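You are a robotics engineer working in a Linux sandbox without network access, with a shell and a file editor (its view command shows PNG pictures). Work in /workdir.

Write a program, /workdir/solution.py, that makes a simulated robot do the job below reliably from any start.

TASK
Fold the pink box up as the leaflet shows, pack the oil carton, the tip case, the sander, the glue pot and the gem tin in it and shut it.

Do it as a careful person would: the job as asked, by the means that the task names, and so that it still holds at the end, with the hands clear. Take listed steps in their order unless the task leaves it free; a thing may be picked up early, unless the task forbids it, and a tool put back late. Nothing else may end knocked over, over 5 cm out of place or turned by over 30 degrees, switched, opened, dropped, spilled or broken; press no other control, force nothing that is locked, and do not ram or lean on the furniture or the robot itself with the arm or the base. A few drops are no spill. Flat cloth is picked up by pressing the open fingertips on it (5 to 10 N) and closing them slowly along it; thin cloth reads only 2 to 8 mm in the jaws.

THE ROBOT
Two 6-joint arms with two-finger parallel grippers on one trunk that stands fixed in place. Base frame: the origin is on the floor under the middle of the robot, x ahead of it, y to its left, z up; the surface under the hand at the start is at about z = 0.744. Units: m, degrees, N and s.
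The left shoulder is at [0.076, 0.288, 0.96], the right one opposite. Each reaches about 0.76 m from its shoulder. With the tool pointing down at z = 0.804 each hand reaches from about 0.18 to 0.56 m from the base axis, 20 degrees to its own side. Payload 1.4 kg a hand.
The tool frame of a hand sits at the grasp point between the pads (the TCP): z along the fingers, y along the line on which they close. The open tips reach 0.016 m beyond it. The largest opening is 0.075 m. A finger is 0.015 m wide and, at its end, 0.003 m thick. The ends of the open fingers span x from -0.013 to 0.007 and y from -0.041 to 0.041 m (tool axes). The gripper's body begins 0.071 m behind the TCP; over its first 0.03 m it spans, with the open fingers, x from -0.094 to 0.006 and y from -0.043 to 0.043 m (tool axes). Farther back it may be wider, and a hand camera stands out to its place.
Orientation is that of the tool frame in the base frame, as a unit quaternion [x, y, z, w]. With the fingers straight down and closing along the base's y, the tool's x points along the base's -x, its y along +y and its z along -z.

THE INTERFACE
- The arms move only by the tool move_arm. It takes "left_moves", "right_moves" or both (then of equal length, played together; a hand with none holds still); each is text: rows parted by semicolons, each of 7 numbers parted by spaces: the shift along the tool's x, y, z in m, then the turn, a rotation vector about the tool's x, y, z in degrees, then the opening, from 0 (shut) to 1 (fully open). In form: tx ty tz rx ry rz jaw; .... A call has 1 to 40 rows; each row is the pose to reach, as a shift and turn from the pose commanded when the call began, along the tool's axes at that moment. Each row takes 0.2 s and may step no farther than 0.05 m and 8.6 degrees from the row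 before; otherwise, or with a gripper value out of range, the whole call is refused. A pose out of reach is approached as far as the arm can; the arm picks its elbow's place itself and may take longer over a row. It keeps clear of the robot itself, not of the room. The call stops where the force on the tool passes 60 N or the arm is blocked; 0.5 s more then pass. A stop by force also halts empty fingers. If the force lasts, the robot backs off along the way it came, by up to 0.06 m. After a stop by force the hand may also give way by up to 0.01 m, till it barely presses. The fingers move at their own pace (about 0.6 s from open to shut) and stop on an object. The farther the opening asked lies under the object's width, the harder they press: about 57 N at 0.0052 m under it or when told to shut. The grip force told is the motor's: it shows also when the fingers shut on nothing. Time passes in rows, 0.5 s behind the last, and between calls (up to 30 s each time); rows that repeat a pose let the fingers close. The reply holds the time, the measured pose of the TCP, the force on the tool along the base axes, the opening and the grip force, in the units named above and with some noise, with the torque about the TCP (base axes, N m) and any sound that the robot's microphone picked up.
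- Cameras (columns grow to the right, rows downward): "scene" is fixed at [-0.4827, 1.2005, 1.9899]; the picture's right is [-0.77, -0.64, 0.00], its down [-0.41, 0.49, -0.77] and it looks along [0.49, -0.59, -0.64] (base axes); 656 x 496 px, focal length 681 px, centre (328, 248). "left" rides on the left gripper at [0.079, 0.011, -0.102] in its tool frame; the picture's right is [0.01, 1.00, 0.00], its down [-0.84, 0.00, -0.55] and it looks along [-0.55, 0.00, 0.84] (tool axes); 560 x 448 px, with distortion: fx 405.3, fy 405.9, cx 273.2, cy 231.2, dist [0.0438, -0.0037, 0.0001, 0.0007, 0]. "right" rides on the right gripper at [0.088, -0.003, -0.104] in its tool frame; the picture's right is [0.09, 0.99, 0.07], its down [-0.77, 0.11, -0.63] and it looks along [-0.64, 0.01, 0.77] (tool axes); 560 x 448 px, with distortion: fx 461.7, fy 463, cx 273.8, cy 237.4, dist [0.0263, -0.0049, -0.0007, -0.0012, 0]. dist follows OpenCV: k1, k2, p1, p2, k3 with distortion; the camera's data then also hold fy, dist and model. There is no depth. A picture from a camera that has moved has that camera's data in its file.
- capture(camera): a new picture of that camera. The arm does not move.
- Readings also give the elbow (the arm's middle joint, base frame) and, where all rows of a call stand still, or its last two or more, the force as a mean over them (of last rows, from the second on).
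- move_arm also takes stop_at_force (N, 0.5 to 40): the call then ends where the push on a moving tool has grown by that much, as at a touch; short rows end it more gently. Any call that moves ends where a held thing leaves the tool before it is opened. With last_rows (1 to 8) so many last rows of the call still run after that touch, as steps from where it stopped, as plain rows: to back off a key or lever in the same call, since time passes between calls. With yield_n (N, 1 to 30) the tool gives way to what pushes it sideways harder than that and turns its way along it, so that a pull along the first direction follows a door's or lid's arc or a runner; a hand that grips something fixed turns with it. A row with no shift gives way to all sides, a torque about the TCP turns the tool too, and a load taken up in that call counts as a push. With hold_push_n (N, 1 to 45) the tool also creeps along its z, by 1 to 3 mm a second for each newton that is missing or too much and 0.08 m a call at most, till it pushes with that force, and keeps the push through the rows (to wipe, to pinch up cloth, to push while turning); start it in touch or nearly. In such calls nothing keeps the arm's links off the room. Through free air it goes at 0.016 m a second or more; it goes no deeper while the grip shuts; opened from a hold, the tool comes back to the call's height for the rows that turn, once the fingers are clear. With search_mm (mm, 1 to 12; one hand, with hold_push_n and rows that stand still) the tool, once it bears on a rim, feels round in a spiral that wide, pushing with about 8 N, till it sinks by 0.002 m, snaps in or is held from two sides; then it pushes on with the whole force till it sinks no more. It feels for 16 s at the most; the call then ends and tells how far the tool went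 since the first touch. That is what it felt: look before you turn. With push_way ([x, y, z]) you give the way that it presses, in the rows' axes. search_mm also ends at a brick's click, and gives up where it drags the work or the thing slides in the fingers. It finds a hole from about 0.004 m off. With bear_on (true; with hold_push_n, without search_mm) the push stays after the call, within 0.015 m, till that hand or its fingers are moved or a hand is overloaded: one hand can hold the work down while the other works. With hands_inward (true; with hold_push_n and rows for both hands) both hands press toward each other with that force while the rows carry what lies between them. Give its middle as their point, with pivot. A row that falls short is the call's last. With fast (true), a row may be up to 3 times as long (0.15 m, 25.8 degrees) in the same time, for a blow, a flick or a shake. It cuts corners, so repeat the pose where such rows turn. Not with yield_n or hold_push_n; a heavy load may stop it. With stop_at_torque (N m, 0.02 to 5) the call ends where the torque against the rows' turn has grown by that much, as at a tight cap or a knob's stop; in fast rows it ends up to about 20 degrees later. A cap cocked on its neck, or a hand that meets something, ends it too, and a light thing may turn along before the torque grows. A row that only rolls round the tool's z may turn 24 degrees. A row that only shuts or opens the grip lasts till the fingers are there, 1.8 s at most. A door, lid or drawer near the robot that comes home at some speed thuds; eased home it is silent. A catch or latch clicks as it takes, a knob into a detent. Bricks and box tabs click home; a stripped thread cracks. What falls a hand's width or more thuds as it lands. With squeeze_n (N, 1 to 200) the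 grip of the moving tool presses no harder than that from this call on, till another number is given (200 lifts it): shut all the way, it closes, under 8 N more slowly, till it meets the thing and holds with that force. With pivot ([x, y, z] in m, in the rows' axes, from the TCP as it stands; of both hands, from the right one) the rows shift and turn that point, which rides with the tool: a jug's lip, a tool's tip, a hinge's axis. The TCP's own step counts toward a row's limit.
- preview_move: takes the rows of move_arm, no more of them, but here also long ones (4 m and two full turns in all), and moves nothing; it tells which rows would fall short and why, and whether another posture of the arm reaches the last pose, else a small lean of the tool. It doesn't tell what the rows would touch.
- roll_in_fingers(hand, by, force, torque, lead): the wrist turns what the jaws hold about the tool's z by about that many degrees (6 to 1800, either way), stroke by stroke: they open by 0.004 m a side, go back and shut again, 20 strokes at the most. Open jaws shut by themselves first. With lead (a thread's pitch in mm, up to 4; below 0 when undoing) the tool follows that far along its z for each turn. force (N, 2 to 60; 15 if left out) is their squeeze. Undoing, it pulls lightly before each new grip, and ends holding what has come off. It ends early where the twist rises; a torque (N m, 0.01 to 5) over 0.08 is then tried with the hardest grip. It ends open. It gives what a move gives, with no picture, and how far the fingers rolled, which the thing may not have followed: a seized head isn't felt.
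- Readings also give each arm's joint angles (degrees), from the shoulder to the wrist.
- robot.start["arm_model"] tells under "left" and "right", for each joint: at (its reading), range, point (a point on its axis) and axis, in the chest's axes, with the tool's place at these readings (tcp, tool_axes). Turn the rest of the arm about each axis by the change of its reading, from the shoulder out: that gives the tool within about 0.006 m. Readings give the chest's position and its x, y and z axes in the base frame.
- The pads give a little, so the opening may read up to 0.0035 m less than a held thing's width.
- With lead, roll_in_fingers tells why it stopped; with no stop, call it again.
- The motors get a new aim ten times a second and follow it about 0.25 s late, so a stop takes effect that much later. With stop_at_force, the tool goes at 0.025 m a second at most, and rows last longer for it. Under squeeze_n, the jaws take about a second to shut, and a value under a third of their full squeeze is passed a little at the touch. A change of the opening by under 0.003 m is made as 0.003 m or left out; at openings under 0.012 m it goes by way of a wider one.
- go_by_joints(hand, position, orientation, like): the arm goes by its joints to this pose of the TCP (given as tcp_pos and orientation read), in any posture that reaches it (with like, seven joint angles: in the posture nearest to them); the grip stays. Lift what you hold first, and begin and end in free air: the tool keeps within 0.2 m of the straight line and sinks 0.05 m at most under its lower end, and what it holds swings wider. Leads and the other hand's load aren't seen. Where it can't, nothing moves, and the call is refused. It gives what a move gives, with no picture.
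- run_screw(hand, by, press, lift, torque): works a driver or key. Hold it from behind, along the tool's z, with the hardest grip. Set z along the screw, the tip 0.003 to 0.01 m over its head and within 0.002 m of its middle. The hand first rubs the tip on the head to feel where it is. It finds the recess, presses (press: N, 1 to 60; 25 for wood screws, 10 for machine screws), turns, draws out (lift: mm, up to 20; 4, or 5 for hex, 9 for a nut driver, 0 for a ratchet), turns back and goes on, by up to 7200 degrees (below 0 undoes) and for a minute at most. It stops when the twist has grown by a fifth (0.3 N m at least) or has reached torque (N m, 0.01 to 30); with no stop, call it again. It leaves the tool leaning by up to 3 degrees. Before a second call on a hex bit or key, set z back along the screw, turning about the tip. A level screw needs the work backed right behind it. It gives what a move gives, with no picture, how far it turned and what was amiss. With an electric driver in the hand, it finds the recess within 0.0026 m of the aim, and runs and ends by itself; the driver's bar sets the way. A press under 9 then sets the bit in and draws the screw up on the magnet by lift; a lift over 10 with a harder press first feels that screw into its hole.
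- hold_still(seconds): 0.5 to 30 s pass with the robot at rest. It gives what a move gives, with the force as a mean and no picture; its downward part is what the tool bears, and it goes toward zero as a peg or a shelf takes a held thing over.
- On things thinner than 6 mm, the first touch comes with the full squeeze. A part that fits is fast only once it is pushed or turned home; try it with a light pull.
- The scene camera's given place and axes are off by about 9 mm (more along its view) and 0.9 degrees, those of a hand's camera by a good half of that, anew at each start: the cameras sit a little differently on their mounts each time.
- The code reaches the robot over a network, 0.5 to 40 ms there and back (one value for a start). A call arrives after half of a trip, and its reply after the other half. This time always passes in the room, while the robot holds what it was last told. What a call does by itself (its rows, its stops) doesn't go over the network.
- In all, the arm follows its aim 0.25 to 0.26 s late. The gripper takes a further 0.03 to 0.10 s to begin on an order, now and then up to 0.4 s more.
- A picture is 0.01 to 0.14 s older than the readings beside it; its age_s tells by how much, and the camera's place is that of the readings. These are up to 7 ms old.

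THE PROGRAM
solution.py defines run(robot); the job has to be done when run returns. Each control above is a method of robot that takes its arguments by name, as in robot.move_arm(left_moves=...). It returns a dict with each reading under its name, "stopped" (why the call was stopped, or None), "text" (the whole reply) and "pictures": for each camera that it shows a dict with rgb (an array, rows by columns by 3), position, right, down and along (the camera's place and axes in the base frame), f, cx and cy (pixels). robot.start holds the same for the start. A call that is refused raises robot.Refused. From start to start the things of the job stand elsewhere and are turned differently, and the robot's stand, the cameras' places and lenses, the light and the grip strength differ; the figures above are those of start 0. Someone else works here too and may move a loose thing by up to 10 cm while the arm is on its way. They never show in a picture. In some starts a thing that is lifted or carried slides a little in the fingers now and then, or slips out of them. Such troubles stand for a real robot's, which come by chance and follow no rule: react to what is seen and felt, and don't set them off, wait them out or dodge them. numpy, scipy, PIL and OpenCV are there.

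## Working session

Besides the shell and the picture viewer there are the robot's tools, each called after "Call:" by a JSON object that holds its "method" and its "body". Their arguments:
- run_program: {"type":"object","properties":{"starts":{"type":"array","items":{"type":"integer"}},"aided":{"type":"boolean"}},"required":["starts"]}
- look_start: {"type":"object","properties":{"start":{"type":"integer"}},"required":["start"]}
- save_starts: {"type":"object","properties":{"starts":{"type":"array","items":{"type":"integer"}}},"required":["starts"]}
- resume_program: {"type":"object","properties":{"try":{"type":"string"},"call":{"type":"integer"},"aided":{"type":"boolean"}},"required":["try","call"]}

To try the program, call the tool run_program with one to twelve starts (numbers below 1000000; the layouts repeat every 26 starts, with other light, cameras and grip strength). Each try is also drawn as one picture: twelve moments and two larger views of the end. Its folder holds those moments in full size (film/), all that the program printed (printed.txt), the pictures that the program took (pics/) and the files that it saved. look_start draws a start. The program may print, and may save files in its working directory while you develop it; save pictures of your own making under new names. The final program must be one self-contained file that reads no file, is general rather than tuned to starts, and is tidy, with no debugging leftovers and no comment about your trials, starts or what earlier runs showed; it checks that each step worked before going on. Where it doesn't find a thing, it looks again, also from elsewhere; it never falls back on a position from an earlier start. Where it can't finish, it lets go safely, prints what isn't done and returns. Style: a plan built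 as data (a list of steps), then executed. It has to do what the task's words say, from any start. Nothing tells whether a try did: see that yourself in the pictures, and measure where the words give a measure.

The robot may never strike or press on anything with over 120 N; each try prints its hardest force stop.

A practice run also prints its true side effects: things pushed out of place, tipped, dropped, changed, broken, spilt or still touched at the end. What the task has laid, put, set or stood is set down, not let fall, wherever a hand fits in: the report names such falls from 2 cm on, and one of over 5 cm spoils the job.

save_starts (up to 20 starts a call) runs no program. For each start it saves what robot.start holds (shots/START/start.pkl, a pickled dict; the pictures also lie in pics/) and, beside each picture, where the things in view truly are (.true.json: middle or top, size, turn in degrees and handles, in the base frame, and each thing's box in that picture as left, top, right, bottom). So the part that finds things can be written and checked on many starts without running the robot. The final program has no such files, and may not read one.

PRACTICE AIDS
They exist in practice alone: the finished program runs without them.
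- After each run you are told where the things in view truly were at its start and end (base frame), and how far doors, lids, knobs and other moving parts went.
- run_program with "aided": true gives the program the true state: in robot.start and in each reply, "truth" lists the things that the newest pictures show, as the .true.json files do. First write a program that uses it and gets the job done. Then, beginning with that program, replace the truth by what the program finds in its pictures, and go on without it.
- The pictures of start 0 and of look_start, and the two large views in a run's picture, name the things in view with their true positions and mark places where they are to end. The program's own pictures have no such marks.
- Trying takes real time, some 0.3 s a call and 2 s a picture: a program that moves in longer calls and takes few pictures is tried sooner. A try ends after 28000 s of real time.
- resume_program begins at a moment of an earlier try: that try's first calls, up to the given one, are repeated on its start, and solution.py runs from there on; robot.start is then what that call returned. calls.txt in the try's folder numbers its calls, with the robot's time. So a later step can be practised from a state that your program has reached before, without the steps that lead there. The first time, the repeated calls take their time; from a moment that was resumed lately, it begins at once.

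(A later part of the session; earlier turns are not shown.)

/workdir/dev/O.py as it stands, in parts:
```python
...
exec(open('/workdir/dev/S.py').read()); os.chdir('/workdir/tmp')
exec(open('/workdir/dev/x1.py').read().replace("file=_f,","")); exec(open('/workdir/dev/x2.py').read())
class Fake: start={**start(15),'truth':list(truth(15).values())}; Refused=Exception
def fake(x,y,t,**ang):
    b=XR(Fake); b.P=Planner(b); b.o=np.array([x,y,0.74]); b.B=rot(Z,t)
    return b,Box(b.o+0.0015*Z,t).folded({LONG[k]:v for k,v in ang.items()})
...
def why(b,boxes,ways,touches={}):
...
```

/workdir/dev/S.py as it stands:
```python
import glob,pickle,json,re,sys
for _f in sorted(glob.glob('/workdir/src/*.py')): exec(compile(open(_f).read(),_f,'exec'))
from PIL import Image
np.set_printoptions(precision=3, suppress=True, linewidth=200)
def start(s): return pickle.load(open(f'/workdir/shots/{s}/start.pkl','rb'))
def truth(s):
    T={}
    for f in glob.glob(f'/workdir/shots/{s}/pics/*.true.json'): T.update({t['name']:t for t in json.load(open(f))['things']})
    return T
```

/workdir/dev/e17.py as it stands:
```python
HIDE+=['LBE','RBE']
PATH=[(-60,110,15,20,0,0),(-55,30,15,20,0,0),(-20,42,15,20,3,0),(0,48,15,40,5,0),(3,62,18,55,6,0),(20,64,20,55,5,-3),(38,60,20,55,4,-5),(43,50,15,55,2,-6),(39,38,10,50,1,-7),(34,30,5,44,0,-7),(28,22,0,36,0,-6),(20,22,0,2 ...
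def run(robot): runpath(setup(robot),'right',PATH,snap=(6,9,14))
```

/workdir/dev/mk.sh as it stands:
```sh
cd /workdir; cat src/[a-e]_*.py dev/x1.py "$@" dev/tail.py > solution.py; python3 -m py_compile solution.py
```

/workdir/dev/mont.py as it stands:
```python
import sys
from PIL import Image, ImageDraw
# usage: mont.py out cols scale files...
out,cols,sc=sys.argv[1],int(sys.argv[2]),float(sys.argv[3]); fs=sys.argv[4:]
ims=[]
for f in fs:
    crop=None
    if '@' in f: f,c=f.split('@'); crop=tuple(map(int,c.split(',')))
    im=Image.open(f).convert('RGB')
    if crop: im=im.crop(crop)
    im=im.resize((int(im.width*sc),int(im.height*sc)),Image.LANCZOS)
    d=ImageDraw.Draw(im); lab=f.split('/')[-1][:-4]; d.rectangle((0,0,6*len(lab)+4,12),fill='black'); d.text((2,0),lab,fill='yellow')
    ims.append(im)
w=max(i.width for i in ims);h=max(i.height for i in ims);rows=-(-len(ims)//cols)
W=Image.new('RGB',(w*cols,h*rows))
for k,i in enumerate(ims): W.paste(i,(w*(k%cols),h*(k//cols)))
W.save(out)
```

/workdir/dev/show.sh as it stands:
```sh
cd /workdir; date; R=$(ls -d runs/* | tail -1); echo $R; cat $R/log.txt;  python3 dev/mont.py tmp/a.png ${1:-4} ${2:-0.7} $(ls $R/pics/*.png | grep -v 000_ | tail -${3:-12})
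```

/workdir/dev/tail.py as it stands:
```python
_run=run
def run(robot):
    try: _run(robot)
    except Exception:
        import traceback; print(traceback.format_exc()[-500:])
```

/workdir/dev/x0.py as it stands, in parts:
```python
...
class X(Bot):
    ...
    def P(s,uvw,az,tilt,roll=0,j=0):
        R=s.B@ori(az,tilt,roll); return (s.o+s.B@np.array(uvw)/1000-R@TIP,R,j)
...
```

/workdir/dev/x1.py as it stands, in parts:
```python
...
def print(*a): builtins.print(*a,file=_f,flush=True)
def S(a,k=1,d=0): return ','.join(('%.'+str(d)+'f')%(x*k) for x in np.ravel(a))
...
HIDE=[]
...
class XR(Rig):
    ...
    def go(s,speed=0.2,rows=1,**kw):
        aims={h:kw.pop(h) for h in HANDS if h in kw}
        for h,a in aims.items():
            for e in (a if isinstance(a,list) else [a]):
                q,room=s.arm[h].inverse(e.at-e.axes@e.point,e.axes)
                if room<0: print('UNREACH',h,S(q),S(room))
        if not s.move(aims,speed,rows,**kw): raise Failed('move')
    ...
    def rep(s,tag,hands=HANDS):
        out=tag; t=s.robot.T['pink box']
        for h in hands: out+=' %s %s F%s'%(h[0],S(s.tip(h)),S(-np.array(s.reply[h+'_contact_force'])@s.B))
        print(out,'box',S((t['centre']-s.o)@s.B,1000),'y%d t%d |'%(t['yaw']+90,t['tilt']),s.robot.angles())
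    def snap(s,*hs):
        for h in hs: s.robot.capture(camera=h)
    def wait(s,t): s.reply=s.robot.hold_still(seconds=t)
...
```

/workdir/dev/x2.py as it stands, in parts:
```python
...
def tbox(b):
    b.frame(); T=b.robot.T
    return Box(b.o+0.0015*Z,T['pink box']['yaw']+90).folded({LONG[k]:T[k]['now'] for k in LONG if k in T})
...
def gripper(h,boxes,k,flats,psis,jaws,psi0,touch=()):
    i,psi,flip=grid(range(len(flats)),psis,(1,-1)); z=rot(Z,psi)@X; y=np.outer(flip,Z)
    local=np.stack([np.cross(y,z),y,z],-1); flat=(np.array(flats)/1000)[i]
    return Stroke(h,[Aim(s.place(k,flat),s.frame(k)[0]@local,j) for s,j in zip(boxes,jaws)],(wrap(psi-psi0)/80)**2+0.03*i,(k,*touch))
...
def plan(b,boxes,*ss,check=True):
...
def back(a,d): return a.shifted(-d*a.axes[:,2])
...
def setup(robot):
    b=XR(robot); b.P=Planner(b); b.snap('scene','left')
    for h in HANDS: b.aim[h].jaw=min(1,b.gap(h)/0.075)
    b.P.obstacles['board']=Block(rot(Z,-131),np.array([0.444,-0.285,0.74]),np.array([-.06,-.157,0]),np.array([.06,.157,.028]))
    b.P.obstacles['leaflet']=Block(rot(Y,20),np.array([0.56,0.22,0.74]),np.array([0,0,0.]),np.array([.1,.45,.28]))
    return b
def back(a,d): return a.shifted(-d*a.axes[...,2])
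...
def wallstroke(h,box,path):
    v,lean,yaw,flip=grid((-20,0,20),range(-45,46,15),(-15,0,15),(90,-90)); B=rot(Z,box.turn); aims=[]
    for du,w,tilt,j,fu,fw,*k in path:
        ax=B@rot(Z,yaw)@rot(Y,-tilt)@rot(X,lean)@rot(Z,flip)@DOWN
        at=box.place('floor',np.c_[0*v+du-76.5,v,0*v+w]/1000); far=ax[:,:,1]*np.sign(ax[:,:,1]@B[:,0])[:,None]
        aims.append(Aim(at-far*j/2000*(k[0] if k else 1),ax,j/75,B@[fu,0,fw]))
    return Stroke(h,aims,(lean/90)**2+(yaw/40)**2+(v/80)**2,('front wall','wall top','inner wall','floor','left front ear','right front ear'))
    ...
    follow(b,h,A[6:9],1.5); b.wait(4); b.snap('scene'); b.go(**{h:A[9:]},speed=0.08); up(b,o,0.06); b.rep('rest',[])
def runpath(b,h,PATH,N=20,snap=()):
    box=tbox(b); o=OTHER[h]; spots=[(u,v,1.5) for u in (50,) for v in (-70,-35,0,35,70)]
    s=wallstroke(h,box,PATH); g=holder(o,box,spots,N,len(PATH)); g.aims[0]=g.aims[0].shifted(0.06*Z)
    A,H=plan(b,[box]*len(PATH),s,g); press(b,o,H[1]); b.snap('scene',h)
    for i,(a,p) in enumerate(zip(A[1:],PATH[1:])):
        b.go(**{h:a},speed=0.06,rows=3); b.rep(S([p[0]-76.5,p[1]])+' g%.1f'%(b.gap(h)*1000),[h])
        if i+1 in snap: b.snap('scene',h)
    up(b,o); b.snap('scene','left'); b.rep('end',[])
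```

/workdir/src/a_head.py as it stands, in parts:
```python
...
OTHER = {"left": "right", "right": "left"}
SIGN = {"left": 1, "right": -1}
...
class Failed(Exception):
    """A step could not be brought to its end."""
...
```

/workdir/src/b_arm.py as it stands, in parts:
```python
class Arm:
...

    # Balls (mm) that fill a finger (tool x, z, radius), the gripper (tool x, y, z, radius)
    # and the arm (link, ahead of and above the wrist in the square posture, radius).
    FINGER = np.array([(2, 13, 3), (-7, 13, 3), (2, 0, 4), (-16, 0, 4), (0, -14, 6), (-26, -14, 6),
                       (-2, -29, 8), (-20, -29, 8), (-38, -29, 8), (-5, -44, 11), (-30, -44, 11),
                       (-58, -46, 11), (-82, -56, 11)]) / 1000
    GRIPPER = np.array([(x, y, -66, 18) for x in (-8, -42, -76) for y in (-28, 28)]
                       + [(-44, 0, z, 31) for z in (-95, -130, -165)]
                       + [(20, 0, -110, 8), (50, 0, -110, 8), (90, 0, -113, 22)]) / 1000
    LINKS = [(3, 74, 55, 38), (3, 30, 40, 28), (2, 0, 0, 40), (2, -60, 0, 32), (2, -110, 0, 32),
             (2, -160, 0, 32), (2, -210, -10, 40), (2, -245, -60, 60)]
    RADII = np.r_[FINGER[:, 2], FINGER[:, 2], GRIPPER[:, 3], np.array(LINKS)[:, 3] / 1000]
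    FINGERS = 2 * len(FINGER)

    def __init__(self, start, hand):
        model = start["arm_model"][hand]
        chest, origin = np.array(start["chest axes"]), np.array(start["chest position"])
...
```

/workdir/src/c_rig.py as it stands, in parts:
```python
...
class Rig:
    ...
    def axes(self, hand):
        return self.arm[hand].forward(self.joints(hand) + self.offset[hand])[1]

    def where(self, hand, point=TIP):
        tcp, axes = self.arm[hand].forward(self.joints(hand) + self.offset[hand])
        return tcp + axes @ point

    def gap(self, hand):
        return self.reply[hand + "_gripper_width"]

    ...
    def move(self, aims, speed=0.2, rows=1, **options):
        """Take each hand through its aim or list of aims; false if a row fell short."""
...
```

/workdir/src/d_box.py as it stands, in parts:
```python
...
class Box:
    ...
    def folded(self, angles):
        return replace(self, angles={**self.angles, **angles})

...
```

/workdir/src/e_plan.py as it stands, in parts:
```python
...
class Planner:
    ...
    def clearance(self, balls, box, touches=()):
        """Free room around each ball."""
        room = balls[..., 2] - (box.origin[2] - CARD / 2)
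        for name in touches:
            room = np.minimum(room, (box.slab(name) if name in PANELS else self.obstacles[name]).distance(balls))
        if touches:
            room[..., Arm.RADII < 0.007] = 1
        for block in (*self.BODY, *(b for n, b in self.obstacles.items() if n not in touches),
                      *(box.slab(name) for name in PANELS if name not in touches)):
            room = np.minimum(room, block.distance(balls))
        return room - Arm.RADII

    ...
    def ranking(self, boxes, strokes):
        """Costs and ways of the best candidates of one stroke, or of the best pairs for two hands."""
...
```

```bash
cd /workdir && python3 - <<'EOF'
s=open('dev/x2.py').read()
s=s[:s.index('def runpath')]+'''def clamp(h,box,us,N,n):
    sg=SIGN[h]; k=h+' side'; s=gripper(h,[box]*3+[box.folded({k:90})]*(n-3),k,[(u,sg*120,0) for u in us],-90*sg+np.arange(-40,41,10),[.35,.35]+[0]*(n-2),-90*sg,(h+' front ear',h+' back ear'))
    s.aims[0]=back(s.aims[0],0.06); s.aims[4:]=[replace(s.aims[4],force=-N*Z)]*(n-4); return s
def runpath(b,h,PATH,N=15,snap=(),box=None):
    off=box; box=box or tbox(b); o=OTHER[h]
    s=wallstroke(h,box,PATH); g=clamp(o,box,(35,20,0),N,len(PATH))
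    if off: c,w=b.P.ranking([box]*len(PATH),[s,g])[0]; print('%.2f'%c,[S(a[1].axes[:,2],1,1)+' x '+S(a[1].axes[:,0],1,1) for a in w.values()]); return c>1 and why(b,[box]*40,w)
    A,H=plan(b,[box]*len(PATH),s,g); b.go(**{o:H[1:5]},speed=0.08,rows=4); b.snap('scene',h)
    for i,(a,p) in enumerate(zip(A[1:],PATH[1:])):
        b.go(**{h:a},speed=0.06,rows=3); b.rep(S([p[0]-76.5,p[1]])+' g%.1f'%(b.gap(h)*1000),[h])
        if p[5]<=-20: b.wait(10); b.rep('waited',[h])
        if i+1 in snap: b.snap('scene',h)
    b.go(**{o:[H[3],replace(H[3],jaw=.35),H[0]]},speed=0.08,rows=3); b.snap('scene','left'); b.rep('end',[])
'''
open('dev/x2.py','w').write(s)
EOF
sed -i 's/(3,20,0,0,0,-15,0)/(3,20,0,0,0,-20,0)/' dev/e17.py
cat > tmp/t.py <<'EOF'
exec(open('/workdir/dev/O.py').read()); exec(open('/workdir/dev/e17.py').read())
for x,y,t in ((.467,.06,2),(.46,.2,0),(.46,.25,0),(.46,.15,-20),(.46,.15,20)):
    b,box=fake(x,y,t,LS=75,RS=75,LFE=75,RFE=75,LBE=75,RBE=70,FW=40,IW=33)
    runpath(b,'right',PATH,box=box)
EOF
python3 tmp/t.py;  bash dev/mk.sh dev/x2.py dev/e17.py
```

```text
8.95 ['0.2,0.3,-0.9 x 0.1,-1.0,-0.2', '0.0,-0.3,-1.0 x -1.0,-0.0,-0.0']
    right room 34 J4 @17 clear -8 ball7 @3 body 48 @1
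    left room 25 J4 @0 clear 12 ball21 @3 body 77 @0
    gap 26 @6
9.11 ['0.3,0.4,-0.8 x -0.1,-0.9,-0.5', '0.0,-0.3,-1.0 x -1.0,-0.0,-0.0']
    right room 24 J0 @17 clear -8 ball6 @5 body 11 @0
    left room 19 J4 @0 clear 12 ball21 @3 body 78 @0
    gap 46 @6
9.17 ['0.4,0.6,-0.7 x -0.0,-0.7,-0.7', '0.0,-0.3,-1.0 x -1.0,-0.0,-0.0']
    right room 27 J0 @10 clear -8 ball7 @5 body 4 @0
    left room 14 J4 @0 clear 12 ball21 @3 body 77 @0
    gap 53 @6
9.18 ['0.5,0.3,-0.8 x -0.4,-0.8,-0.5', '0.2,-0.3,-0.9 x -0.9,0.2,-0.3']
    right room 37 J0 @0 clear -8 ball6 @5 body 4 @0
    left room 47 J4 @0 clear 10 ball19 @2 body 75 @3
    gap 34 @7
9.09 ['0.1,0.4,-0.9 x -0.6,0.8,0.2', '0.1,-0.2,-1.0 x -0.9,-0.3,-0.0']
    right room 11 J0 @17 clear -8 ball7 @1 body 76 @6
    left room 39 J4 @0 clear 12 ball21 @3 body 76 @3
    gap 27 @14
```

```bash
cd /workdir && python3 - <<'EOF'
s=open('dev/x2.py').read(); a=s.index('def runpath')
s=s[:a]+s[a:].replace("[box]*len(PATH)","[box]+[box.folded({'front wall':90,'wall top':90,'inner wall':90})]*(len(PATH)-1)")
open('dev/x2.py','w').write(s)
EOF
python3 tmp/t.py;  bash dev/mk.sh dev/x2.py dev/e17.py
```

```text
0.21 ['0.2,0.3,-0.9 x 0.1,-1.0,-0.2', '0.0,-0.3,-1.0 x -1.0,-0.0,-0.0']
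0.81 ['0.2,0.5,-0.8 x 0.1,-0.9,-0.5', '0.0,-0.3,-1.0 x -1.0,-0.0,-0.0']
5.62 ['0.2,0.7,-0.7 x 0.2,-0.7,-0.7', '0.0,-0.3,-1.0 x -1.0,-0.0,-0.0']
    right room 16 J0 @17 clear -11 ball9 @5 body 16 @0
    left room 14 J4 @0 clear 12 ball21 @3 body 77 @0
    gap 59 @7
0.93 ['0.4,0.4,-0.8 x -0.2,-0.9,-0.5', '0.1,-0.3,-1.0 x -0.9,0.3,-0.2']
0.55 ['0.2,0.3,-0.9 x 0.2,-1.0,-0.2', '0.1,-0.2,-1.0 x -0.9,-0.3,-0.0']
```

Call:
{"method": "resume_program", "body": {"try": "037_start15", "call": 172, "aided": true}}

```text
start 15: the program ran to its end; ended at 295 s after 34 calls; force stops 0; side effects: none; picture: runs/040_start15/film.png
truly, at the start (base frame, m): pink box middle [0.407, 0.054, 0.741], turned -92.0 degrees; oil carton middle [0.534, -0.373, 0.757], turned 80.0 degrees; pink box inside top [0.409, 0.054, 0.742], turned -92.0 degrees; tip case middle [0.472, -0.321, 0.756], turned 96.0 degrees; sander middle [0.426, -0.288, 0.757], turned 80.0 degrees; glue pot middle [0.368, -0.253, 0.757], turned 171.0 degrees; gem tin middle [0.367, -0.18, 0.758], turned -13.0 degrees; pink box wall top middle [0.279, 0.059, 0.741], turned to -0.0 degrees (shut 90.0, open 0.0); pink box inner wall middle [0.252, 0.06, 0.741], turned to 0.0 degrees (shut 90.0, open 0.0); pink box front wall middle [0.307, 0.058, 0.741], turned to -0.0 degrees (shut 90.0, open 0.0); pink box right front ear middle [0.301, -0.063, 0.741], turned to -0.0 degrees (shut 90.0, open 0.0); kit goods board middle [0.444, -0.285, 0.744], turned -131.0 degrees; pink box right side middle [0.403, -0.066, 0.741], turned to 0.0 degrees (shut 90.0, open 0.0); pink box left front ear middle [0.309, 0.178, 0.741], turned to -0.0 degrees (shut 90.0, open 0.0); pink box left side middle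 [0.412, 0.175, 0.741], turned to 0.0 degrees (shut 90.0, open 0.0); pink box back wall middle [0.508, 0.051, 0.741], turned to -0.0 degrees (shut 90.0, open 0.0)
truly, at the end (base frame, m): pink box middle [0.487, 0.065, 0.741], turned -85.0 degrees; pink box inside top [0.489, 0.065, 0.742], turned -85.0 degrees; pink box inner wall middle [0.363, 0.055, 0.799], turned to 33.1 degrees (shut 90.0, open 0.0); pink box left side middle [0.479, 0.163, 0.765], turned to 84.9 degrees (shut 90.0, open 0.0); pink box wall top middle [0.372, 0.056, 0.774], turned to 1.4 degrees (shut 90.0, open 0.0); pink box right front ear middle [0.413, -0.016, 0.771], turned to 74.9 degrees (shut 90.0, open 0.0); pink box front wall middle [0.393, 0.057, 0.756], turned to 39.6 degrees (shut 90.0, open 0.0); pink box left back ear middle [0.563, 0.145, 0.767], turned to 71.6 degrees (shut 90.0, open 0.0); pink box left front ear middle [0.404, 0.128, 0.767], turned to 80.2 degrees (shut 90.0, open 0.0); pink box right side middle [0.496, -0.037, 0.764], turned to 75.9 degrees (shut 90.0, open 0.0); pink box back wall middle [0.588, 0.073, 0.741], turned to 0.0 degrees (shut 90.0, open 0.0); pink box right back ear middle [0.578, -0.006, 0.77], turned to 66.0 degrees (shut 90.0, open 0.0); pink box left lid wing middle [0.677, 0.192, 0.741], turned to 0.8 degrees (shut 90.0, open 0.0); pink box lid middle [0.683, 0.081, 0.741], turned to -0.0 degrees (shut 90.0, open 0.0); leaflet middle [0.646, 0.432, 0.872], turned -87.0 degrees; pink box right lid wing middle [0.695, -0.028, 0.741], turned to 0.1 degrees (shut 90.0, open 0.0)
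truly, parts that move: pink box wall top turns from 90 (shut) to 0 (open) degrees: -0 at the start, -0 to 1.4 on the way, 1.4 at the end; pink box inner wall turns from 90 (shut) to 0 (open) degrees: 0 at the start, 0 to 33.2 on the way, 33.1 at the end; pink box front wall turns from 90 (shut) to 0 (open) degrees: -0 at the start, -0 to 71.9 on the way, 39.6 at the end; pink box right front ear turns from 90 (shut) to 0 (open) degrees: -0 at the start, -0 to 84.2 on the way, 74.9 at the end; pink box right side turns from 90 (shut) to 0 (open) degrees: 0 at the start, 0 to 76.6 on the way, 75.9 at the end; pink box left front ear turns from 90 (shut) to 0 (open) degrees: -0 at the start, -0 to 89.1 on the way, 80.2 at the end; pink box left side turns from 90 (shut) to 0 (open) degrees: 0 at the start, 0 to 91.9 on the way, 84.9 at the end; pink box back wall turns from 90 (shut) to 0 (open) degrees: -0 at the start, -0 to 0.8 on the way, 0 at the end
```

```bash
cd /workdir && bash dev/show.sh 4 0.7 8 | cut -c1-170; tail -3 runs/040_start15/calls.txt
```

```text
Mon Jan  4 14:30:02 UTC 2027
runs/040_start15
plan 0.21 (0.6s) r at -141,-20,29 z 0.2,0.3,-0.9 x 0.1,-1.0,-0.2 l at 35,103,24 z 0.2,-0.2,-1.0 x -1.0,-0.1,-0.2
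-132,30 g20.0 r -137,-21,33 F1,-0,-3 box 0,3,1 y3 t0 | LS=89 RS=77 LFE=84 RFE=75 FW=31 IW=32
-96,42 g20.0 r -95,-21,50 F-1,-6,1 box 1,2,1 y3 t0 | LS=89 RS=76 LFE=87 RFE=80 FW=60 IW=33
-76,48 g40.2 r -75,-21,57 F5,2,3 box 1,2,1 y3 t0 | LS=89 RS=76 LFE=88 RFE=84 FW=72 IW=33
-74,62 g55.4 r -70,-20,70 F0,-1,2 box 2,2,5 y4 t3 | LS=92 RS=76 LFE=89 RFE=84 FW=70 IW=33
-56,64 g55.4 r -68,-23,61 F4,1,-1 box 2,2,1 y4 t0 | LS=89 RS=76 LFE=88 RFE=84 FW=71 IW=33
-38,60 g55.4 r -65,-28,44 F4,1,-1 box 2,2,1 y4 t0 | LS=89 RS=76 LFE=88 RFE=83 FW=68 IW=33
-34,50 g55.1 r -69,-33,29 F3,3,-0 box 2,2,1 y4 t0 | LS=89 RS=76 LFE=88 RFE=80 FW=61 IW=33
-38,38 g49.4 r -79,-36,15 F5,3,-1 box 2,2,1 y4 t0 | LS=89 RS=76 LFE=87 RFE=78 FW=54 IW=33
-42,30 g44.3 r -87,-37,11 F-4,-3,1 box 2,2,1 y4 t0 | LS=89 RS=76 LFE=87 RFE=77 FW=52 IW=33
-48,22 g35.9 r -92,-37,10 F12,8,-5 box 2,2,1 y4 t0 | LS=89 RS=76 LFE=87 RFE=78 FW=55 IW=33
-56,22 g33.8 r -92,-36,13 F-4,-5,0 box 2,2,1 y4 t0 | LS=89 RS=76 LFE=87 RFE=79 FW=58 IW=27
-64,22 g33.8 r -92,-36,13 F-1,-3,-0 box 2,2,1 y4 t0 | LS=89 RS=76 LFE=87 RFE=79 FW=58 IW=26
-74,24 g33.8 r -92,-36,13 F-0,-1,2 box 2,2,1 y4 t0 | LS=89 RS=76 LFE=87 RFE=79 FW=58 IW=26
-74,20 g33.8 r -97,-38,7 F-2,-4,-15 box 2,2,1 y4 t0 | LS=89 RS=76 LFE=87 RFE=77 FW=53 IW=31
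waited r -97,-38,7 F-0,-3,-16 box 2,2,1 y4 t0 | LS=89 RS=76 LFE=87 RFE=77 FW=53 IW=31
-74,20 g33.8 r -95,-36,11 F7,5,1 box 2,2,1 y4 t0 | LS=89 RS=76 LFE=87 RFE=78 FW=54 IW=30
-74,20 g44.8 r -85,-29,16 F3,-1,0 box 2,2,1 y4 t0 | LS=89 RS=76 LFE=87 RFE=78 FW=56 IW=33
-74,90 g44.8 r -77,-22,94 F3,2,4 box 2,2,3 y4 t1 | LS=90 RS=76 LFE=88 RFE=81 FW=62 IW=33
end box 20,2,1 y5 t0 | LS=85 RS=76 LFE=80 RFE=75 FW=40 IW=33
204 295.4 s move_arm
205 295.4 s capture
206 295.4 s capture
```

```bash
cd /workdir && cat > dev/e17.py <<'EOF'
HIDE+=['LBE','RBE']
PATH=[(-80,110,18,0,0,0),(-75,35,18,0,0,0),(-48,36,18,0,0,0),(-20,52,18,20,3,0),(0,57,18,40,5,0),(3,64,18,55,4,0),(20,66,20,55,4,-2),(38,62,20,55,4,-4),(43,50,15,55,2,-6),(39,38,10,50,1,-7),(34,30,5,44,0,-7),(28,22,0,36,0,-6),(20,22,0,26,0,-3),(12,22,0,16,0,-3),(3,24,0,0,0,-3,0),(3,20,0,0,0,-20,0),(3,20,0,0,0,0,0),(3,20,0,45,0,0,0),(3,90,0,45,0,0,0)]
def run(robot): runpath(setup(robot),'right',PATH,snap=(7,10,15))
EOF
sed -i 's/clamp(o,box,(35,20,0)/clamp(o,box,(10,0)/' dev/x2.py; python3 tmp/t.py | head -1;  bash dev/mk.sh dev/x2.py dev/e17.py
```

```text
0.21 ['0.3,0.3,-0.9 x 0.1,-1.0,-0.2', '0.0,-0.3,-1.0 x -1.0,-0.0,-0.0']Traceback (most recent call last):
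  File "/workdir/tmp/t.py", line 4, in <module>
    runpath(b,'right',PATH,box=box)
    ~~~~~~~^^^^^^^^^^^^^^^^^^^^^^^^
  File "<string>", line 150, in runpath
  File "<string>", line 4, in print
BrokenPipeError: [Errno 32] Broken pipe
Exception ignored on flushing sys.stdout:
BrokenPipeError: [Errno 32] Broken pipe
```

Call:
{"method": "resume_program", "body": {"try": "037_start15", "call": 172, "aided": true}}

```text
start 15: the program ran to its end; ended at 299 s after 35 calls; force stops 0; side effects: none; picture: runs/041_start15/film.png
truly, at the start (base frame, m): pink box middle [0.407, 0.054, 0.741], turned -92.0 degrees; oil carton middle [0.534, -0.373, 0.757], turned 80.0 degrees; pink box inside top [0.409, 0.054, 0.742], turned -92.0 degrees; tip case middle [0.472, -0.321, 0.756], turned 96.0 degrees; sander middle [0.426, -0.288, 0.757], turned 80.0 degrees; glue pot middle [0.368, -0.253, 0.757], turned 171.0 degrees; gem tin middle [0.367, -0.18, 0.758], turned -13.0 degrees; pink box wall top middle [0.279, 0.059, 0.741], turned to -0.0 degrees (shut 90.0, open 0.0); pink box inner wall middle [0.252, 0.06, 0.741], turned to 0.0 degrees (shut 90.0, open 0.0); pink box front wall middle [0.307, 0.058, 0.741], turned to -0.0 degrees (shut 90.0, open 0.0); pink box right front ear middle [0.301, -0.063, 0.741], turned to -0.0 degrees (shut 90.0, open 0.0); kit goods board middle [0.444, -0.285, 0.744], turned -131.0 degrees; pink box right side middle [0.403, -0.066, 0.741], turned to 0.0 degrees (shut 90.0, open 0.0); pink box left front ear middle [0.309, 0.178, 0.741], turned to -0.0 degrees (shut 90.0, open 0.0); pink box left side middle [0.412, 0.175, 0.741], turned to 0.0 degrees (shut 90.0, open 0.0); pink box back wall middle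 [0.508, 0.051, 0.741], turned to -0.0 degrees (shut 90.0, open 0.0)
truly, at the end (base frame, m): pink box middle [0.475, 0.066, 0.741], turned -85.0 degrees; pink box inside top [0.477, 0.066, 0.742], turned -85.0 degrees; sander middle [0.426, -0.288, 0.757], turned 80.0 degrees; glue pot middle [0.368, -0.253, 0.757], turned 171.0 degrees; pink box inner wall middle [0.381, 0.058, 0.801], turned to 80.2 degrees (shut 90.0, open 0.0); pink box left side middle [0.466, 0.164, 0.765], turned to 85.0 degrees (shut 90.0, open 0.0); pink box wall top middle [0.367, 0.056, 0.781], turned to 1.3 degrees (shut 90.0, open 0.0); pink box right front ear middle [0.405, -0.01, 0.767], turned to 84.2 degrees (shut 90.0, open 0.0); pink box front wall middle [0.384, 0.058, 0.76], turned to 51.4 degrees (shut 90.0, open 0.0); pink box left back ear middle [0.55, 0.146, 0.767], turned to 71.6 degrees (shut 90.0, open 0.0); pink box left front ear middle [0.393, 0.129, 0.767], turned to 83.4 degrees (shut 90.0, open 0.0); pink box right side middle [0.484, -0.032, 0.765], turned to 86.0 degrees (shut 90.0, open 0.0); pink box back wall middle [0.575, 0.075, 0.741], turned to -0.0 degrees (shut 90.0, open 0.0); pink box right back ear middle [0.565, 0.0, 0.766], turned to 66.1 degrees (shut 90.0, open 0.0); pink box left lid wing middle [0.664, 0.194, 0.741], turned to 0.6 degrees (shut 90.0, open 0.0); pink box lid middle [0.671, 0.083, 0.741], turned to 0.0 degrees (shut 90.0, open 0.0)
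truly, parts that move: pink box wall top turns from 90 (shut) to 0 (open) degrees: -0 at the start, -0 to 12.7 on the way, 1.3 at the end; pink box inner wall turns from 90 (shut) to 0 (open) degrees: 0 at the start, 0 to 136.2 on the way, 80.2 at the end; pink box front wall turns from 90 (shut) to 0 (open) degrees: -0 at the start, -0 to 90.7 on the way, 51.4 at the end; pink box right front ear turns from 90 (shut) to 0 (open) degrees: -0 at the start, -0 to 91.9 on the way, 84.2 at the end; pink box right side turns from 90 (shut) to 0 (open) degrees: 0 at the start, 0 to 87.9 on the way, 86 at the end; pink box left front ear turns from 90 (shut) to 0 (open) degrees: -0 at the start, -0 to 90.2 on the way, 83.4 at the end; pink box left side turns from 90 (shut) to 0 (open) degrees: 0 at the start, 0 to 91.8 on the way, 85 at the end; pink box back wall turns from 90 (shut) to 0 (open) degrees: -0 at the start, -0 to 0.6 on the way, -0 at the end
```

```bash
cd /workdir && bash dev/show.sh 4 0.7 8 | cut -c1-170; tail -3 runs/041_start15/calls.txt
```

```text
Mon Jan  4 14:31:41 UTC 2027
runs/041_start15
plan 0.21 (0.5s) r at -152,-20,36 z 0.3,0.3,-0.9 x 0.1,-1.0,-0.2 l at 10,103,24 z 0.0,-0.3,-1.0 x -1.0,-0.0,-0.0
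-152,35 g0.0 r -148,-23,40 F1,-1,-1 box 3,3,1 y3 t0 | LS=89 RS=77 LFE=85 RFE=75 FW=37 IW=33
-124,36 g0.0 r -123,-22,41 F3,2,-1 box 3,3,1 y3 t0 | LS=89 RS=77 LFE=86 RFE=75 FW=44 IW=34
-96,52 g20.0 r -97,-20,55 F5,3,1 box 3,3,3 y3 t2 | LS=91 RS=76 LFE=89 RFE=87 FW=80 WT=2 IW=34
-76,57 g40.0 r -91,-22,55 F7,2,0 box 7,4,5 y5 t2 | LS=92 RS=76 LFE=90 RFE=91 FW=91 WT=3 IW=34
-74,64 g55.1 r -92,-22,64 F1,-2,1 box 9,4,1 y6 t0 | LS=89 RS=76 LFE=89 RFE=88 FW=85 WT=3 IW=34
-56,66 g55.1 r -74,-22,62 F2,-2,0 box 9,4,1 y6 t0 | LS=90 RS=76 LFE=90 RFE=91 FW=91 WT=6 IW=46
-38,62 g55.1 r -70,-23,57 F5,-2,-6 box 9,4,1 y6 t0 | LS=90 RS=77 LFE=90 RFE=92 FW=91 WT=8 IW=58
-34,50 g55.1 r -70,-22,53 F8,1,-8 box 9,4,1 y6 t0 | LS=90 RS=78 RFE=92 FW=91 WT=10 IW=71
-38,38 g48.6 r -67,-22,49 F6,1,-11 box 9,4,1 y6 t0 | LS=90 RS=79 RFE=92 FW=91 WT=12 IW=82
-42,30 g45.6 r -66,-21,49 F4,-0,-12 box 9,4,1 y6 t0 | LS=90 RS=80 RFE=92 FW=91 WT=12 IW=90
-48,22 g35.1 r -62,-21,47 F5,1,-12 box 9,4,1 y6 t0 | LS=90 RS=81 RFE=91 FW=91 WT=13 IW=99
-56,22 g25.7 r -59,-20,47 F3,1,-7 box 9,4,1 y6 t0 | LS=90 RS=82 RFE=91 FW=90 WT=12 IW=102
-64,22 g21.1 r -62,-18,47 F-4,-5,-6 box 9,4,1 y6 t0 | LS=90 RS=82 RFE=90 FW=90 WT=6 IW=113
-74,24 g18.4 r -62,-19,47 F1,2,-7 box 9,4,1 y6 t0 | LS=90 RS=83 RFE=90 FW=90 WT=6 IW=118
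-74,20 g16.2 r -64,-21,43 F5,5,-25 box 9,4,1 y6 t0 | LS=90 RS=84 RFE=90 FW=90 WT=5 IW=122
waited r -68,-22,41 F1,1,-26 box 9,4,1 y6 t0 | LS=90 RS=87 RFE=90 FW=90 WT=8 IW=135
-74,20 g10.5 r -65,-20,47 F6,2,-8 box 9,4,1 y6 t0 | LS=90 RS=87 RFE=90 FW=90 WT=8 IW=136
-74,20 g45.6 r -67,-18,35 F1,0,-2 box 9,4,1 y6 t0 | LS=89 RS=88 RFE=89 FW=87 WT=7 IW=126
-74,90 g45.4 r -70,-22,97 F-1,-0,3 box 9,4,1 y6 t0 | LS=89 RS=86 RFE=84 FW=52 IW=80
end box 8,4,1 y5 t0 | LS=85 RS=86 LFE=83 RFE=84 FW=51 IW=80
205 299.3 s move_arm
206 299.3 s capture
207 299.3 s capture
```

```bash
cd /workdir
python3 - <<'EOF'
s=open('dev/x2.py').read()
s=s.replace("""        if p[5]<=-20: b.wait(10); b.rep('waited',[h])
""","""        if p[5]<=-4:
            for t in range(8):
                lag=b.where(h)[2]-a.at[2]
                if lag<0.004: break
                extra=min(extra+lag*400,18); b.go(**{h:replace(a,force=a.force-extra*Z)},rows=3)
            if t: b.rep('   %d extra %.0f g%.1f'%(t,extra,b.gap(h)*1000),[h])
        if p[5]<=-20: b.wait(5); b.rep('waited',[h])
""").replace("b.snap('scene',h)\n    for i,(a,p)","b.snap('scene',h); extra=0\n    for i,(a,p)").replace("b.go(**{h:a},speed=0.06,rows=3); b.rep(S([p[0]","extra*=0.7*(p[5]<=-4); b.go(**{h:replace(a,force=a.force-extra*Z)},speed=0.06,rows=3); b.rep(S([p[0]")
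open('dev/x2.py','w').write(s)
EOF
cat > dev/e17.py <<'EOF'
HIDE+=['LBE','RBE']
PATH=[(-80,110,18,0,0,0),(-75,35,18,0,0,0),(-48,36,18,0,0,0),(-20,52,18,20,3,0),(0,57,18,40,4,0),(3,64,18,50,3,0),(20,66,20,50,4,-2),(38,64,20,55,4,-3),(44,52,15,55,3,-5),(41,38,10,52,1,-6),(34,26,5,44,0,-6),(28,18,0,36,0,-6),(20,14,0,26,0,-4),(12,12,0,16,0,-4),(3,12,0,0,0,-3,0),(3,12,0,0,0,-3,0),(3,12,0,0,0,-20,0),(3,12,0,0,0,0,0),(3,14,0,45,0,0,0),(3,90,0,45,0,0,0)]
def run(robot): runpath(setup(robot),'right',PATH,snap=(7,10,15))
EOF
bash dev/mk.sh dev/x2.py dev/e17.py
```

```text
(no output)
```

Call:
{"method": "resume_program", "body": {"try": "037_start15", "call": 172, "aided": true}}

```text
start 15: the program ran to its end; ended at 254 s after 2 calls; force stops 0; side effects: none; picture: runs/042_start15/film.png
truly, at the start (base frame, m): pink box middle [0.407, 0.054, 0.741], turned -92.0 degrees; oil carton middle [0.534, -0.373, 0.757], turned 80.0 degrees; pink box inside top [0.409, 0.054, 0.742], turned -92.0 degrees; tip case middle [0.472, -0.321, 0.756], turned 96.0 degrees; sander middle [0.426, -0.288, 0.757], turned 80.0 degrees; glue pot middle [0.368, -0.253, 0.757], turned 171.0 degrees; gem tin middle [0.367, -0.18, 0.758], turned -13.0 degrees; pink box wall top middle [0.279, 0.059, 0.741], turned to -0.0 degrees (shut 90.0, open 0.0); pink box inner wall middle [0.252, 0.06, 0.741], turned to 0.0 degrees (shut 90.0, open 0.0); pink box front wall middle [0.307, 0.058, 0.741], turned to -0.0 degrees (shut 90.0, open 0.0); pink box right front ear middle [0.301, -0.063, 0.741], turned to -0.0 degrees (shut 90.0, open 0.0); kit goods board middle [0.444, -0.285, 0.744], turned -131.0 degrees; pink box right side middle [0.403, -0.066, 0.741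], turned to 0.0 degrees (shut 90.0, open 0.0); pink box left front ear middle [0.309, 0.178, 0.741], turned to -0.0 degrees (shut 90.0, open 0.0); pink box left side middle [0.412, 0.175, 0.741], turned to 0.0 degrees (shut 90.0, open 0.0); pink box back wall middle [0.508, 0.051, 0.741], turned to -0.0 degrees (shut 90.0, open 0.0)
truly, at the end (base frame, m): pink box middle [0.467, 0.062, 0.741], turned -88.0 degrees; pink box inside top [0.469, 0.062, 0.742], turned -88.0 degrees; pink box left back ear middle [0.546, 0.143, 0.77], turned to 71.6 degrees (shut 90.0, open 0.0); pink box left side middle [0.463, 0.164, 0.764], turned to 75.2 degrees (shut 90.0, open 0.0); pink box inner wall middle [0.343, 0.056, 0.799], turned to 33.2 degrees (shut 90.0, open 0.0); pink box wall top middle [0.351, 0.057, 0.774], turned to 1.3 degrees (shut 90.0, open 0.0); pink box front wall middle [0.372, 0.058, 0.756], turned to 39.7 degrees (shut 90.0, open 0.0); pink box right front ear middle [0.39, -0.016, 0.771], turned to 74.9 degrees (shut 90.0, open 0.0); pink box left front ear middle [0.383, 0.134, 0.771], turned to 74.9 degrees (shut 90.0, open 0.0); pink box back wall middle [0.568, 0.066, 0.741], turned to -0.0 degrees (shut 90.0, open 0.0); pink box right side middle [0.472, -0.04, 0.764], turned to 76.6 degrees (shut 90.0, open 0.0); pink box right back ear middle [0.555, -0.012, 0.77], turned to 66.1 degrees (shut 90.0, open 0.0); pink box left lid wing middle [0.662, 0.181, 0.741], turned to 0.0 degrees (shut 90.0, open 0.0); pink box lid middle [0.664, 0.07, 0.741], turned to -0.0 degrees (shut 90.0, open 0.0); pink box right lid wing middle [0.671, -0.04, 0.741], turned to 0.1 degrees (shut 90.0, open 0.0); pink box lid flap middle [0.754, 0.074, 0.741], turned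 to 0.0 degrees (shut 90.0, open 0.0)
truly, parts that move: pink box wall top turns from 90 (shut) to 0 (open) degrees: -0 at the start, -0 to 1.3 on the way, 1.3 at the end; pink box inner wall turns from 90 (shut) to 0 (open) degrees: 0 at the start, 0 to 33.2 on the way, 33.2 at the end; pink box front wall turns from 90 (shut) to 0 (open) degrees: -0 at the start, -0 to 39.7 on the way, 39.7 at the end; pink box right front ear turns from 90 (shut) to 0 (open) degrees: -0 at the start, -0 to 74.9 on the way, 74.9 at the end; pink box right side turns from 90 (shut) to 0 (open) degrees: 0 at the start, 0 to 76.6 on the way, 76.6 at the end; pink box left front ear turns from 90 (shut) to 0 (open) degrees: -0 at the start, -0 to 74.9 on the way, 74.9 at the end; pink box left side turns from 90 (shut) to 0 (open) degrees: 0 at the start, 0 to 75.2 on the way, 75.2 at the end; pink box back wall turns from 90 (shut) to 0 (open) degrees: -0 at the start, -0 to -0 on the way, -0 at the end
```

```bash
cd /workdir && bash dev/show.sh 4 0.7 8 | cut -c1-170 | tail -n +9; tail -3 runs/042_start15/calls.txt
```

```text
  File "solution.py", line 617, in plan
    raise Failed('no plan')
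<run_path>.Failed: no plan

172 254.3 s move_arm
173 254.3 s capture
174 254.3 s capture
```

```bash
cd /workdir && sed -i 's/room\[..., Arm.RADII < 0.007\] = 1/room[..., Arm.RADII < 0.009] = 1/' src/e_plan.py && sed -i 's/(20, 0, -110, 8), (50, 0, -110, 8)/(20, 0, -110, 10), (50, 0, -110, 10)/' src/b_arm.py && python3 tmp/t.py 2>&1 | head -3; bash dev/mk.sh dev/x2.py dev/e17.py
```

```text
0.15 ['0.3,0.3,-0.9 x 0.1,-1.0,-0.2', '0.0,-0.3,-1.0 x -1.0,-0.0,-0.0']
1.64 ['0.4,0.4,-0.8 x -0.1,-0.9,-0.5', '0.0,-0.3,-1.0 x -1.0,-0.0,-0.0']
    right room 24 J0 @19 clear -4 ball22 @2 body 5 @1
```

Call:
{"method": "resume_program", "body": {"try": "037_start15", "call": 172, "aided": true}}

```text
start 15: the program ran to its end; ended at 281 s after 26 calls; force stops 0; side effects: starter box front is still touched; starter box inner is still touched; starter box left side is still touched; picture: runs/043_start15/film.png
truly, at the start (base frame, m): pink box middle [0.407, 0.054, 0.741], turned -92.0 degrees; oil carton middle [0.534, -0.373, 0.757], turned 80.0 degrees; pink box inside top [0.409, 0.054, 0.742], turned -92.0 degrees; tip case middle [0.472, -0.321, 0.756], turned 96.0 degrees; sander middle [0.426, -0.288, 0.757], turned 80.0 degrees; glue pot middle [0.368, -0.253, 0.757], turned 171.0 degrees; gem tin middle [0.367, -0.18, 0.758], turned -13.0 degrees; pink box wall top middle [0.279, 0.059, 0.741], turned to -0.0 degrees (shut 90.0, open 0.0); pink box inner wall middle [0.252, 0.06, 0.741], turned to 0.0 degrees (shut 90.0, open 0.0); pink box front wall middle [0.307, 0.058, 0.741], turned to -0.0 degrees (shut 90.0, open 0.0); pink box right front ear middle [0.301, -0.063, 0.741], turned to -0.0 degrees (shut 90.0, open 0.0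); kit goods board middle [0.444, -0.285, 0.744], turned -131.0 degrees; pink box right side middle [0.403, -0.066, 0.741], turned to 0.0 degrees (shut 90.0, open 0.0); pink box left front ear middle [0.309, 0.178, 0.741], turned to -0.0 degrees (shut 90.0, open 0.0); pink box left side middle [0.412, 0.175, 0.741], turned to 0.0 degrees (shut 90.0, open 0.0); pink box back wall middle [0.508, 0.051, 0.741], turned to -0.0 degrees (shut 90.0, open 0.0)
truly, at the end (base frame, m): pink box middle [0.476, 0.066, 0.741], turned -84.0 degrees; oil carton middle [0.534, -0.373, 0.757], turned 80.0 degrees; pink box inside top [0.478, 0.066, 0.743], turned -84.0 degrees; tip case middle [0.472, -0.321, 0.756], turned 96.0 degrees; sander middle [0.426, -0.288, 0.757], turned 80.0 degrees; glue pot middle [0.368, -0.253, 0.757], turned 171.0 degrees; pink box left side middle [0.467, 0.162, 0.766], turned to 88.9 degrees (shut 90.0, open 0.0); pink box inner wall middle [0.418, 0.06, 0.778], turned to 116.1 degrees (shut 90.0, open 0.0); pink box front wall middle [0.4, 0.059, 0.765], turned to 89.5 degrees (shut 90.0, open 0.0); pink box wall top middle [0.401, 0.059, 0.792], turned to 23.0 degrees (shut 90.0, open 0.0); pink box right front ear middle [0.41, -0.01, 0.768], turned to 89.5 degrees (shut 90.0, open 0.0); pink box left back ear middle [0.551, 0.145, 0.766], turned to 71.6 degrees (shut 90.0, open 0.0); pink box right side middle [0.486, -0.032, 0.765], turned to 84.7 degrees (shut 90.0, open 0.0); pink box back wall middle [0.577, 0.076, 0.741], turned to -0.2 degrees (shut 90.0, open 0.0); pink box right back ear middle [0.567, 0.0, 0.767], turned to 66.0 degrees (shut 90.0, open 0.0); pink box left lid wing middle [0.664, 0.195, 0.742], turned to 0.5 degrees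 (shut 90.0, open 0.0)
truly, parts that move: pink box wall top turns from 90 (shut) to 0 (open) degrees: -0 at the start, -0 to 23 on the way, 23 at the end; pink box inner wall turns from 90 (shut) to 0 (open) degrees: 0 at the start, 0 to 116.1 on the way, 116.1 at the end; pink box front wall turns from 90 (shut) to 0 (open) degrees: -0 at the start, -0 to 90.9 on the way, 89.5 at the end; pink box right front ear turns from 90 (shut) to 0 (open) degrees: -0 at the start, -0 to 92.3 on the way, 89.5 at the end; pink box right side turns from 90 (shut) to 0 (open) degrees: 0 at the start, 0 to 84.7 on the way, 84.7 at the end; pink box left front ear turns from 90 (shut) to 0 (open) degrees: -0 at the start, -0 to 90.3 on the way, 90.3 at the end; pink box left side turns from 90 (shut) to 0 (open) degrees: 0 at the start, 0 to 90.9 on the way, 88.9 at the end; pink box back wall turns from 90 (shut) to 0 (open) degrees: -0 at the start, -0.2 to 0.5 on the way, -0.2 at the end
```

```bash
cd /workdir && bash dev/show.sh 4 0.7 8 | cut -c1-170 | tail -n +9; tail -3 runs/043_start15/calls.txt
```

```text
-56,66 g49.7 r -76,-21,61 F11,5,-2 box 7,3,1 y5 t0 | LS=89 RS=76 LFE=90 RFE=91 FW=91 WT=7 IW=46
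-38,64 g54.8 r -71,-22,57 F9,3,-6 box 8,4,1 y5 t0 | LS=89 RS=77 LFE=90 RFE=92 FW=91 WT=9 IW=57
-32,52 g54.8 r -69,-22,52 F14,6,-8 box 8,4,1 y6 t0 | LS=89 RS=78 RFE=92 FW=91 WT=12 IW=71
   1 extra 2 g55.1 r -70,-22,50 F5,-2,-9 box 8,4,1 y6 t0 | LS=89 RS=78 RFE=92 FW=91 WT=12 IW=77
-36,38 g51.8 r -70,-21,48 F9,2,-11 box 8,4,1 y6 t0 | LS=89 RS=79 RFE=92 FW=91 WT=13 IW=83
   3 extra 13 g51.8 r -73,-22,38 F5,-1,-19 box 8,4,1 y6 t0 | LS=89 RS=82 RFE=92 FW=91 WT=17 IW=101
-42,26 g44.0 r -56,-23,25 F1,-1,-12 box 8,4,1 y6 t0 | LS=89 RS=83 RFE=91 FW=91 WT=16 IW=111
  !! stopped in row 3 (right hand): the held thing left the tool; the commanded pose is now the measured one
^^^^^^^^^^^^^^^^^^^^^^^^^^^^^^^^^
  File "solution.py", line 708, in runpath
    extra*=0.7*(p[5]<=-4); b.go(**{h:replace(a,force=a.force-extra*Z)},speed=0.06,rows=3); b.rep(S([p[0]-76.5,p[1]])+' g%.1f'%(b.gap(h)*1000),[h])
                           ~~~~^^^^^^^^^^^^^^^^^^^^^^^^^^^^^^^^^^^^^^^^^^^^^^^^^^^^^^^^^^
  File "solution.py", line 545, in go
    if not s.move(aims,speed,rows,**kw): raise Failed('move')
                                         ^^^^^^^^^^^^^^^^^^^^
<run_path>.Failed: move

196 279.0 s capture
197 279.0 s capture
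198 280.9 s move_arm
```

```bash
cd /workdir && python3 - <<'EOF'
s=open('dev/x1.py').read()
s=s.replace("        if not s.move(aims,speed,rows,**kw): raise Failed('move')","""        while not s.move(aims,speed,rows,**kw):
            if 'left the tool' not in str(s.reply['stopped']): raise Failed('move')
            aims={**old,**{h:a[-1] if isinstance(a,list) else a for h,a in aims.items()}}""").replace("        aims={h:kw.pop(h)","        old=dict(s.aim); aims={h:kw.pop(h)")
open('dev/x1.py','w').write(s)
EOF
bash dev/mk.sh dev/x2.py dev/e17.py
```

```text
(no output)
```

Call:
{"method": "resume_program", "body": {"try": "037_start15", "call": 172, "aided": true}}

```text
start 15: the program ran to its end; ended at 300 s after 40 calls; force stops 0; side effects: starter box front is still touched; starter box inner is still touched; starter box left side is still touched; picture: runs/044_start15/film.png
truly, at the start (base frame, m): pink box middle [0.407, 0.054, 0.741], turned -92.0 degrees; oil carton middle [0.534, -0.373, 0.757], turned 80.0 degrees; pink box inside top [0.409, 0.054, 0.742], turned -92.0 degrees; tip case middle [0.472, -0.321, 0.756], turned 96.0 degrees; sander middle [0.426, -0.288, 0.757], turned 80.0 degrees; glue pot middle [0.368, -0.253, 0.757], turned 171.0 degrees; gem tin middle [0.367, -0.18, 0.758], turned -13.0 degrees; pink box wall top middle [0.279, 0.059, 0.741], turned to -0.0 degrees (shut 90.0, open 0.0); pink box inner wall middle [0.252, 0.06, 0.741], turned to 0.0 degrees (shut 90.0, open 0.0); pink box front wall middle [0.307, 0.058, 0.741], turned to -0.0 degrees (shut 90.0, open 0.0); pink box right front ear middle [0.301, -0.063, 0.741], turned to -0.0 degrees (shut 90.0, open 0.0); kit goods board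 middle [0.444, -0.285, 0.744], turned -131.0 degrees; pink box right side middle [0.403, -0.066, 0.741], turned to 0.0 degrees (shut 90.0, open 0.0); pink box left front ear middle [0.309, 0.178, 0.741], turned to -0.0 degrees (shut 90.0, open 0.0); pink box left side middle [0.412, 0.175, 0.741], turned to 0.0 degrees (shut 90.0, open 0.0); pink box back wall middle [0.508, 0.051, 0.741], turned to -0.0 degrees (shut 90.0, open 0.0)
truly, at the end (base frame, m): pink box middle [0.459, 0.079, 0.793], turned -86.0 degrees; pink box inside top [0.461, 0.079, 0.794], turned -86.0 degrees; sander middle [0.426, -0.288, 0.757], turned 80.0 degrees; glue pot middle [0.368, -0.253, 0.757], turned 171.0 degrees; pink box left side middle [0.456, 0.17, 0.834], turned to 87.2 degrees (shut 90.0, open 0.0); pink box inner wall middle [0.404, 0.064, 0.849], turned to 92.6 degrees (shut 90.0, open 0.0); pink box wall top middle [0.382, 0.061, 0.856], turned to 26.5 degrees (shut 90.0, open 0.0); pink box front wall middle [0.382, 0.066, 0.829], turned to 75.1 degrees (shut 90.0, open 0.0); pink box right front ear middle [0.396, 0.0, 0.817], turned to 88.1 degrees (shut 90.0, open 0.0); pink box left back ear middle [0.538, 0.154, 0.817], turned to 71.6 degrees (shut 90.0, open 0.0); pink box left front ear middle [0.386, 0.134, 0.843], turned to 88.0 degrees (shut 90.0, open 0.0); pink box right side middle [0.47, -0.021, 0.798], turned to 87.4 degrees (shut 90.0, open 0.0); pink box back wall middle [0.558, 0.089, 0.777], turned to 2.9 degrees (shut 90.0, open 0.0); pink box right back ear middle [0.551, 0.012, 0.789], turned to 66.1 degrees (shut 90.0, open 0.0); pink box left lid wing middle [0.648, 0.206, 0.789], turned to 1.3 degrees (shut 90.0, open 0.0); pink box lid middle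 [0.653, 0.098, 0.769], turned to 2.7 degrees (shut 90.0, open 0.0)
truly, parts that move: pink box wall top turns from 90 (shut) to 0 (open) degrees: -0 at the start, -0 to 57.8 on the way, 26.5 at the end; pink box inner wall turns from 90 (shut) to 0 (open) degrees: 0 at the start, 0 to 128.6 on the way, 92.6 at the end; pink box front wall turns from 90 (shut) to 0 (open) degrees: -0 at the start, -0 to 90.9 on the way, 75.1 at the end; pink box right front ear turns from 90 (shut) to 0 (open) degrees: -0 at the start, -0 to 92.2 on the way, 88.1 at the end; pink box right side turns from 90 (shut) to 0 (open) degrees: 0 at the start, 0 to 87.8 on the way, 87.4 at the end; pink box left front ear turns from 90 (shut) to 0 (open) degrees: -0 at the start, -0 to 90.4 on the way, 88 at the end; pink box left side turns from 90 (shut) to 0 (open) degrees: 0 at the start, 0 to 91.7 on the way, 87.2 at the end; pink box back wall turns from 90 (shut) to 0 (open) degrees: -0 at the start, -0.3 to 2.9 on the way, 2.9 at the end
```

```bash
cd /workdir && bash dev/show.sh 4 0.7 8 | cut -c1-170 | tail -n +15; tail -3 runs/044_start15/calls.txt
```

```text
-42,26 g44.3 r -56,-23,11 F-3,-1,-4 box 8,4,1 y5 t0 | LS=89 RS=83 RFE=90 FW=90 WT=14 IW=114
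-48,18 g37.0 r -57,-24,8 F0,1,-5 box 7,4,1 y5 t0 | LS=89 RS=84 RFE=90 FW=90 WT=19 IW=118
-56,14 g31.9 r -65,-22,9 F-12,-9,-3 box 2,-0,1 y2 t0 | LS=89 RS=85 RFE=89 FW=90 WT=20 IW=123
-64,12 g29.2 r -70,-23,7 F-8,-3,-2 box -1,-2,1 y1 t0 | LS=89 RS=86 RFE=90 FW=90 WT=20 IW=128
-74,12 g27.3 r -71,-22,7 F-5,-2,2 box -2,-3,1 y1 t0 | LS=89 RS=86 RFE=90 FW=90 WT=22 IW=129
-74,12 g20.8 r -73,-23,7 F-3,1,-0 box -1,-2,1 y1 t0 | LS=89 RS=87 RFE=90 FW=90 WT=33 IW=128
-74,12 g8.9 r -80,-25,4 F-2,-4,-14 box -1,-2,1 y2 t0 | LS=89 RS=88 RFE=90 FW=91 WT=56 IW=123
waited r -80,-25,4 F-3,-3,-14 box -1,-2,1 y2 t0 | LS=89 RS=88 RFE=90 FW=91 WT=58 IW=122
-74,12 g8.6 r -77,-24,8 F3,1,7 box -1,-2,1 y2 t0 | LS=89 RS=88 RFE=90 FW=91 WT=58 IW=122
-74,14 g44.8 r -67,-22,22 F-5,-3,1 box -0,-2,1 y2 t0 | LS=89 RS=88 RFE=89 FW=84 WT=39 IW=93
-74,90 g46.2 r -76,-30,61 F-9,-7,14 box -10,-15,22 y3 t10 | LS=92 RS=88 RFE=88 FW=78 WT=30 IW=92 BW=2 LID=4 LW=5
end box -7,17,53 y4 t15 | LS=87 RS=87 LFE=88 RFE=88 FW=75 WT=26 IW=93 BW=3 LID=3
210 300.4 s move_arm
211 300.4 s capture
212 300.4 s capture
```

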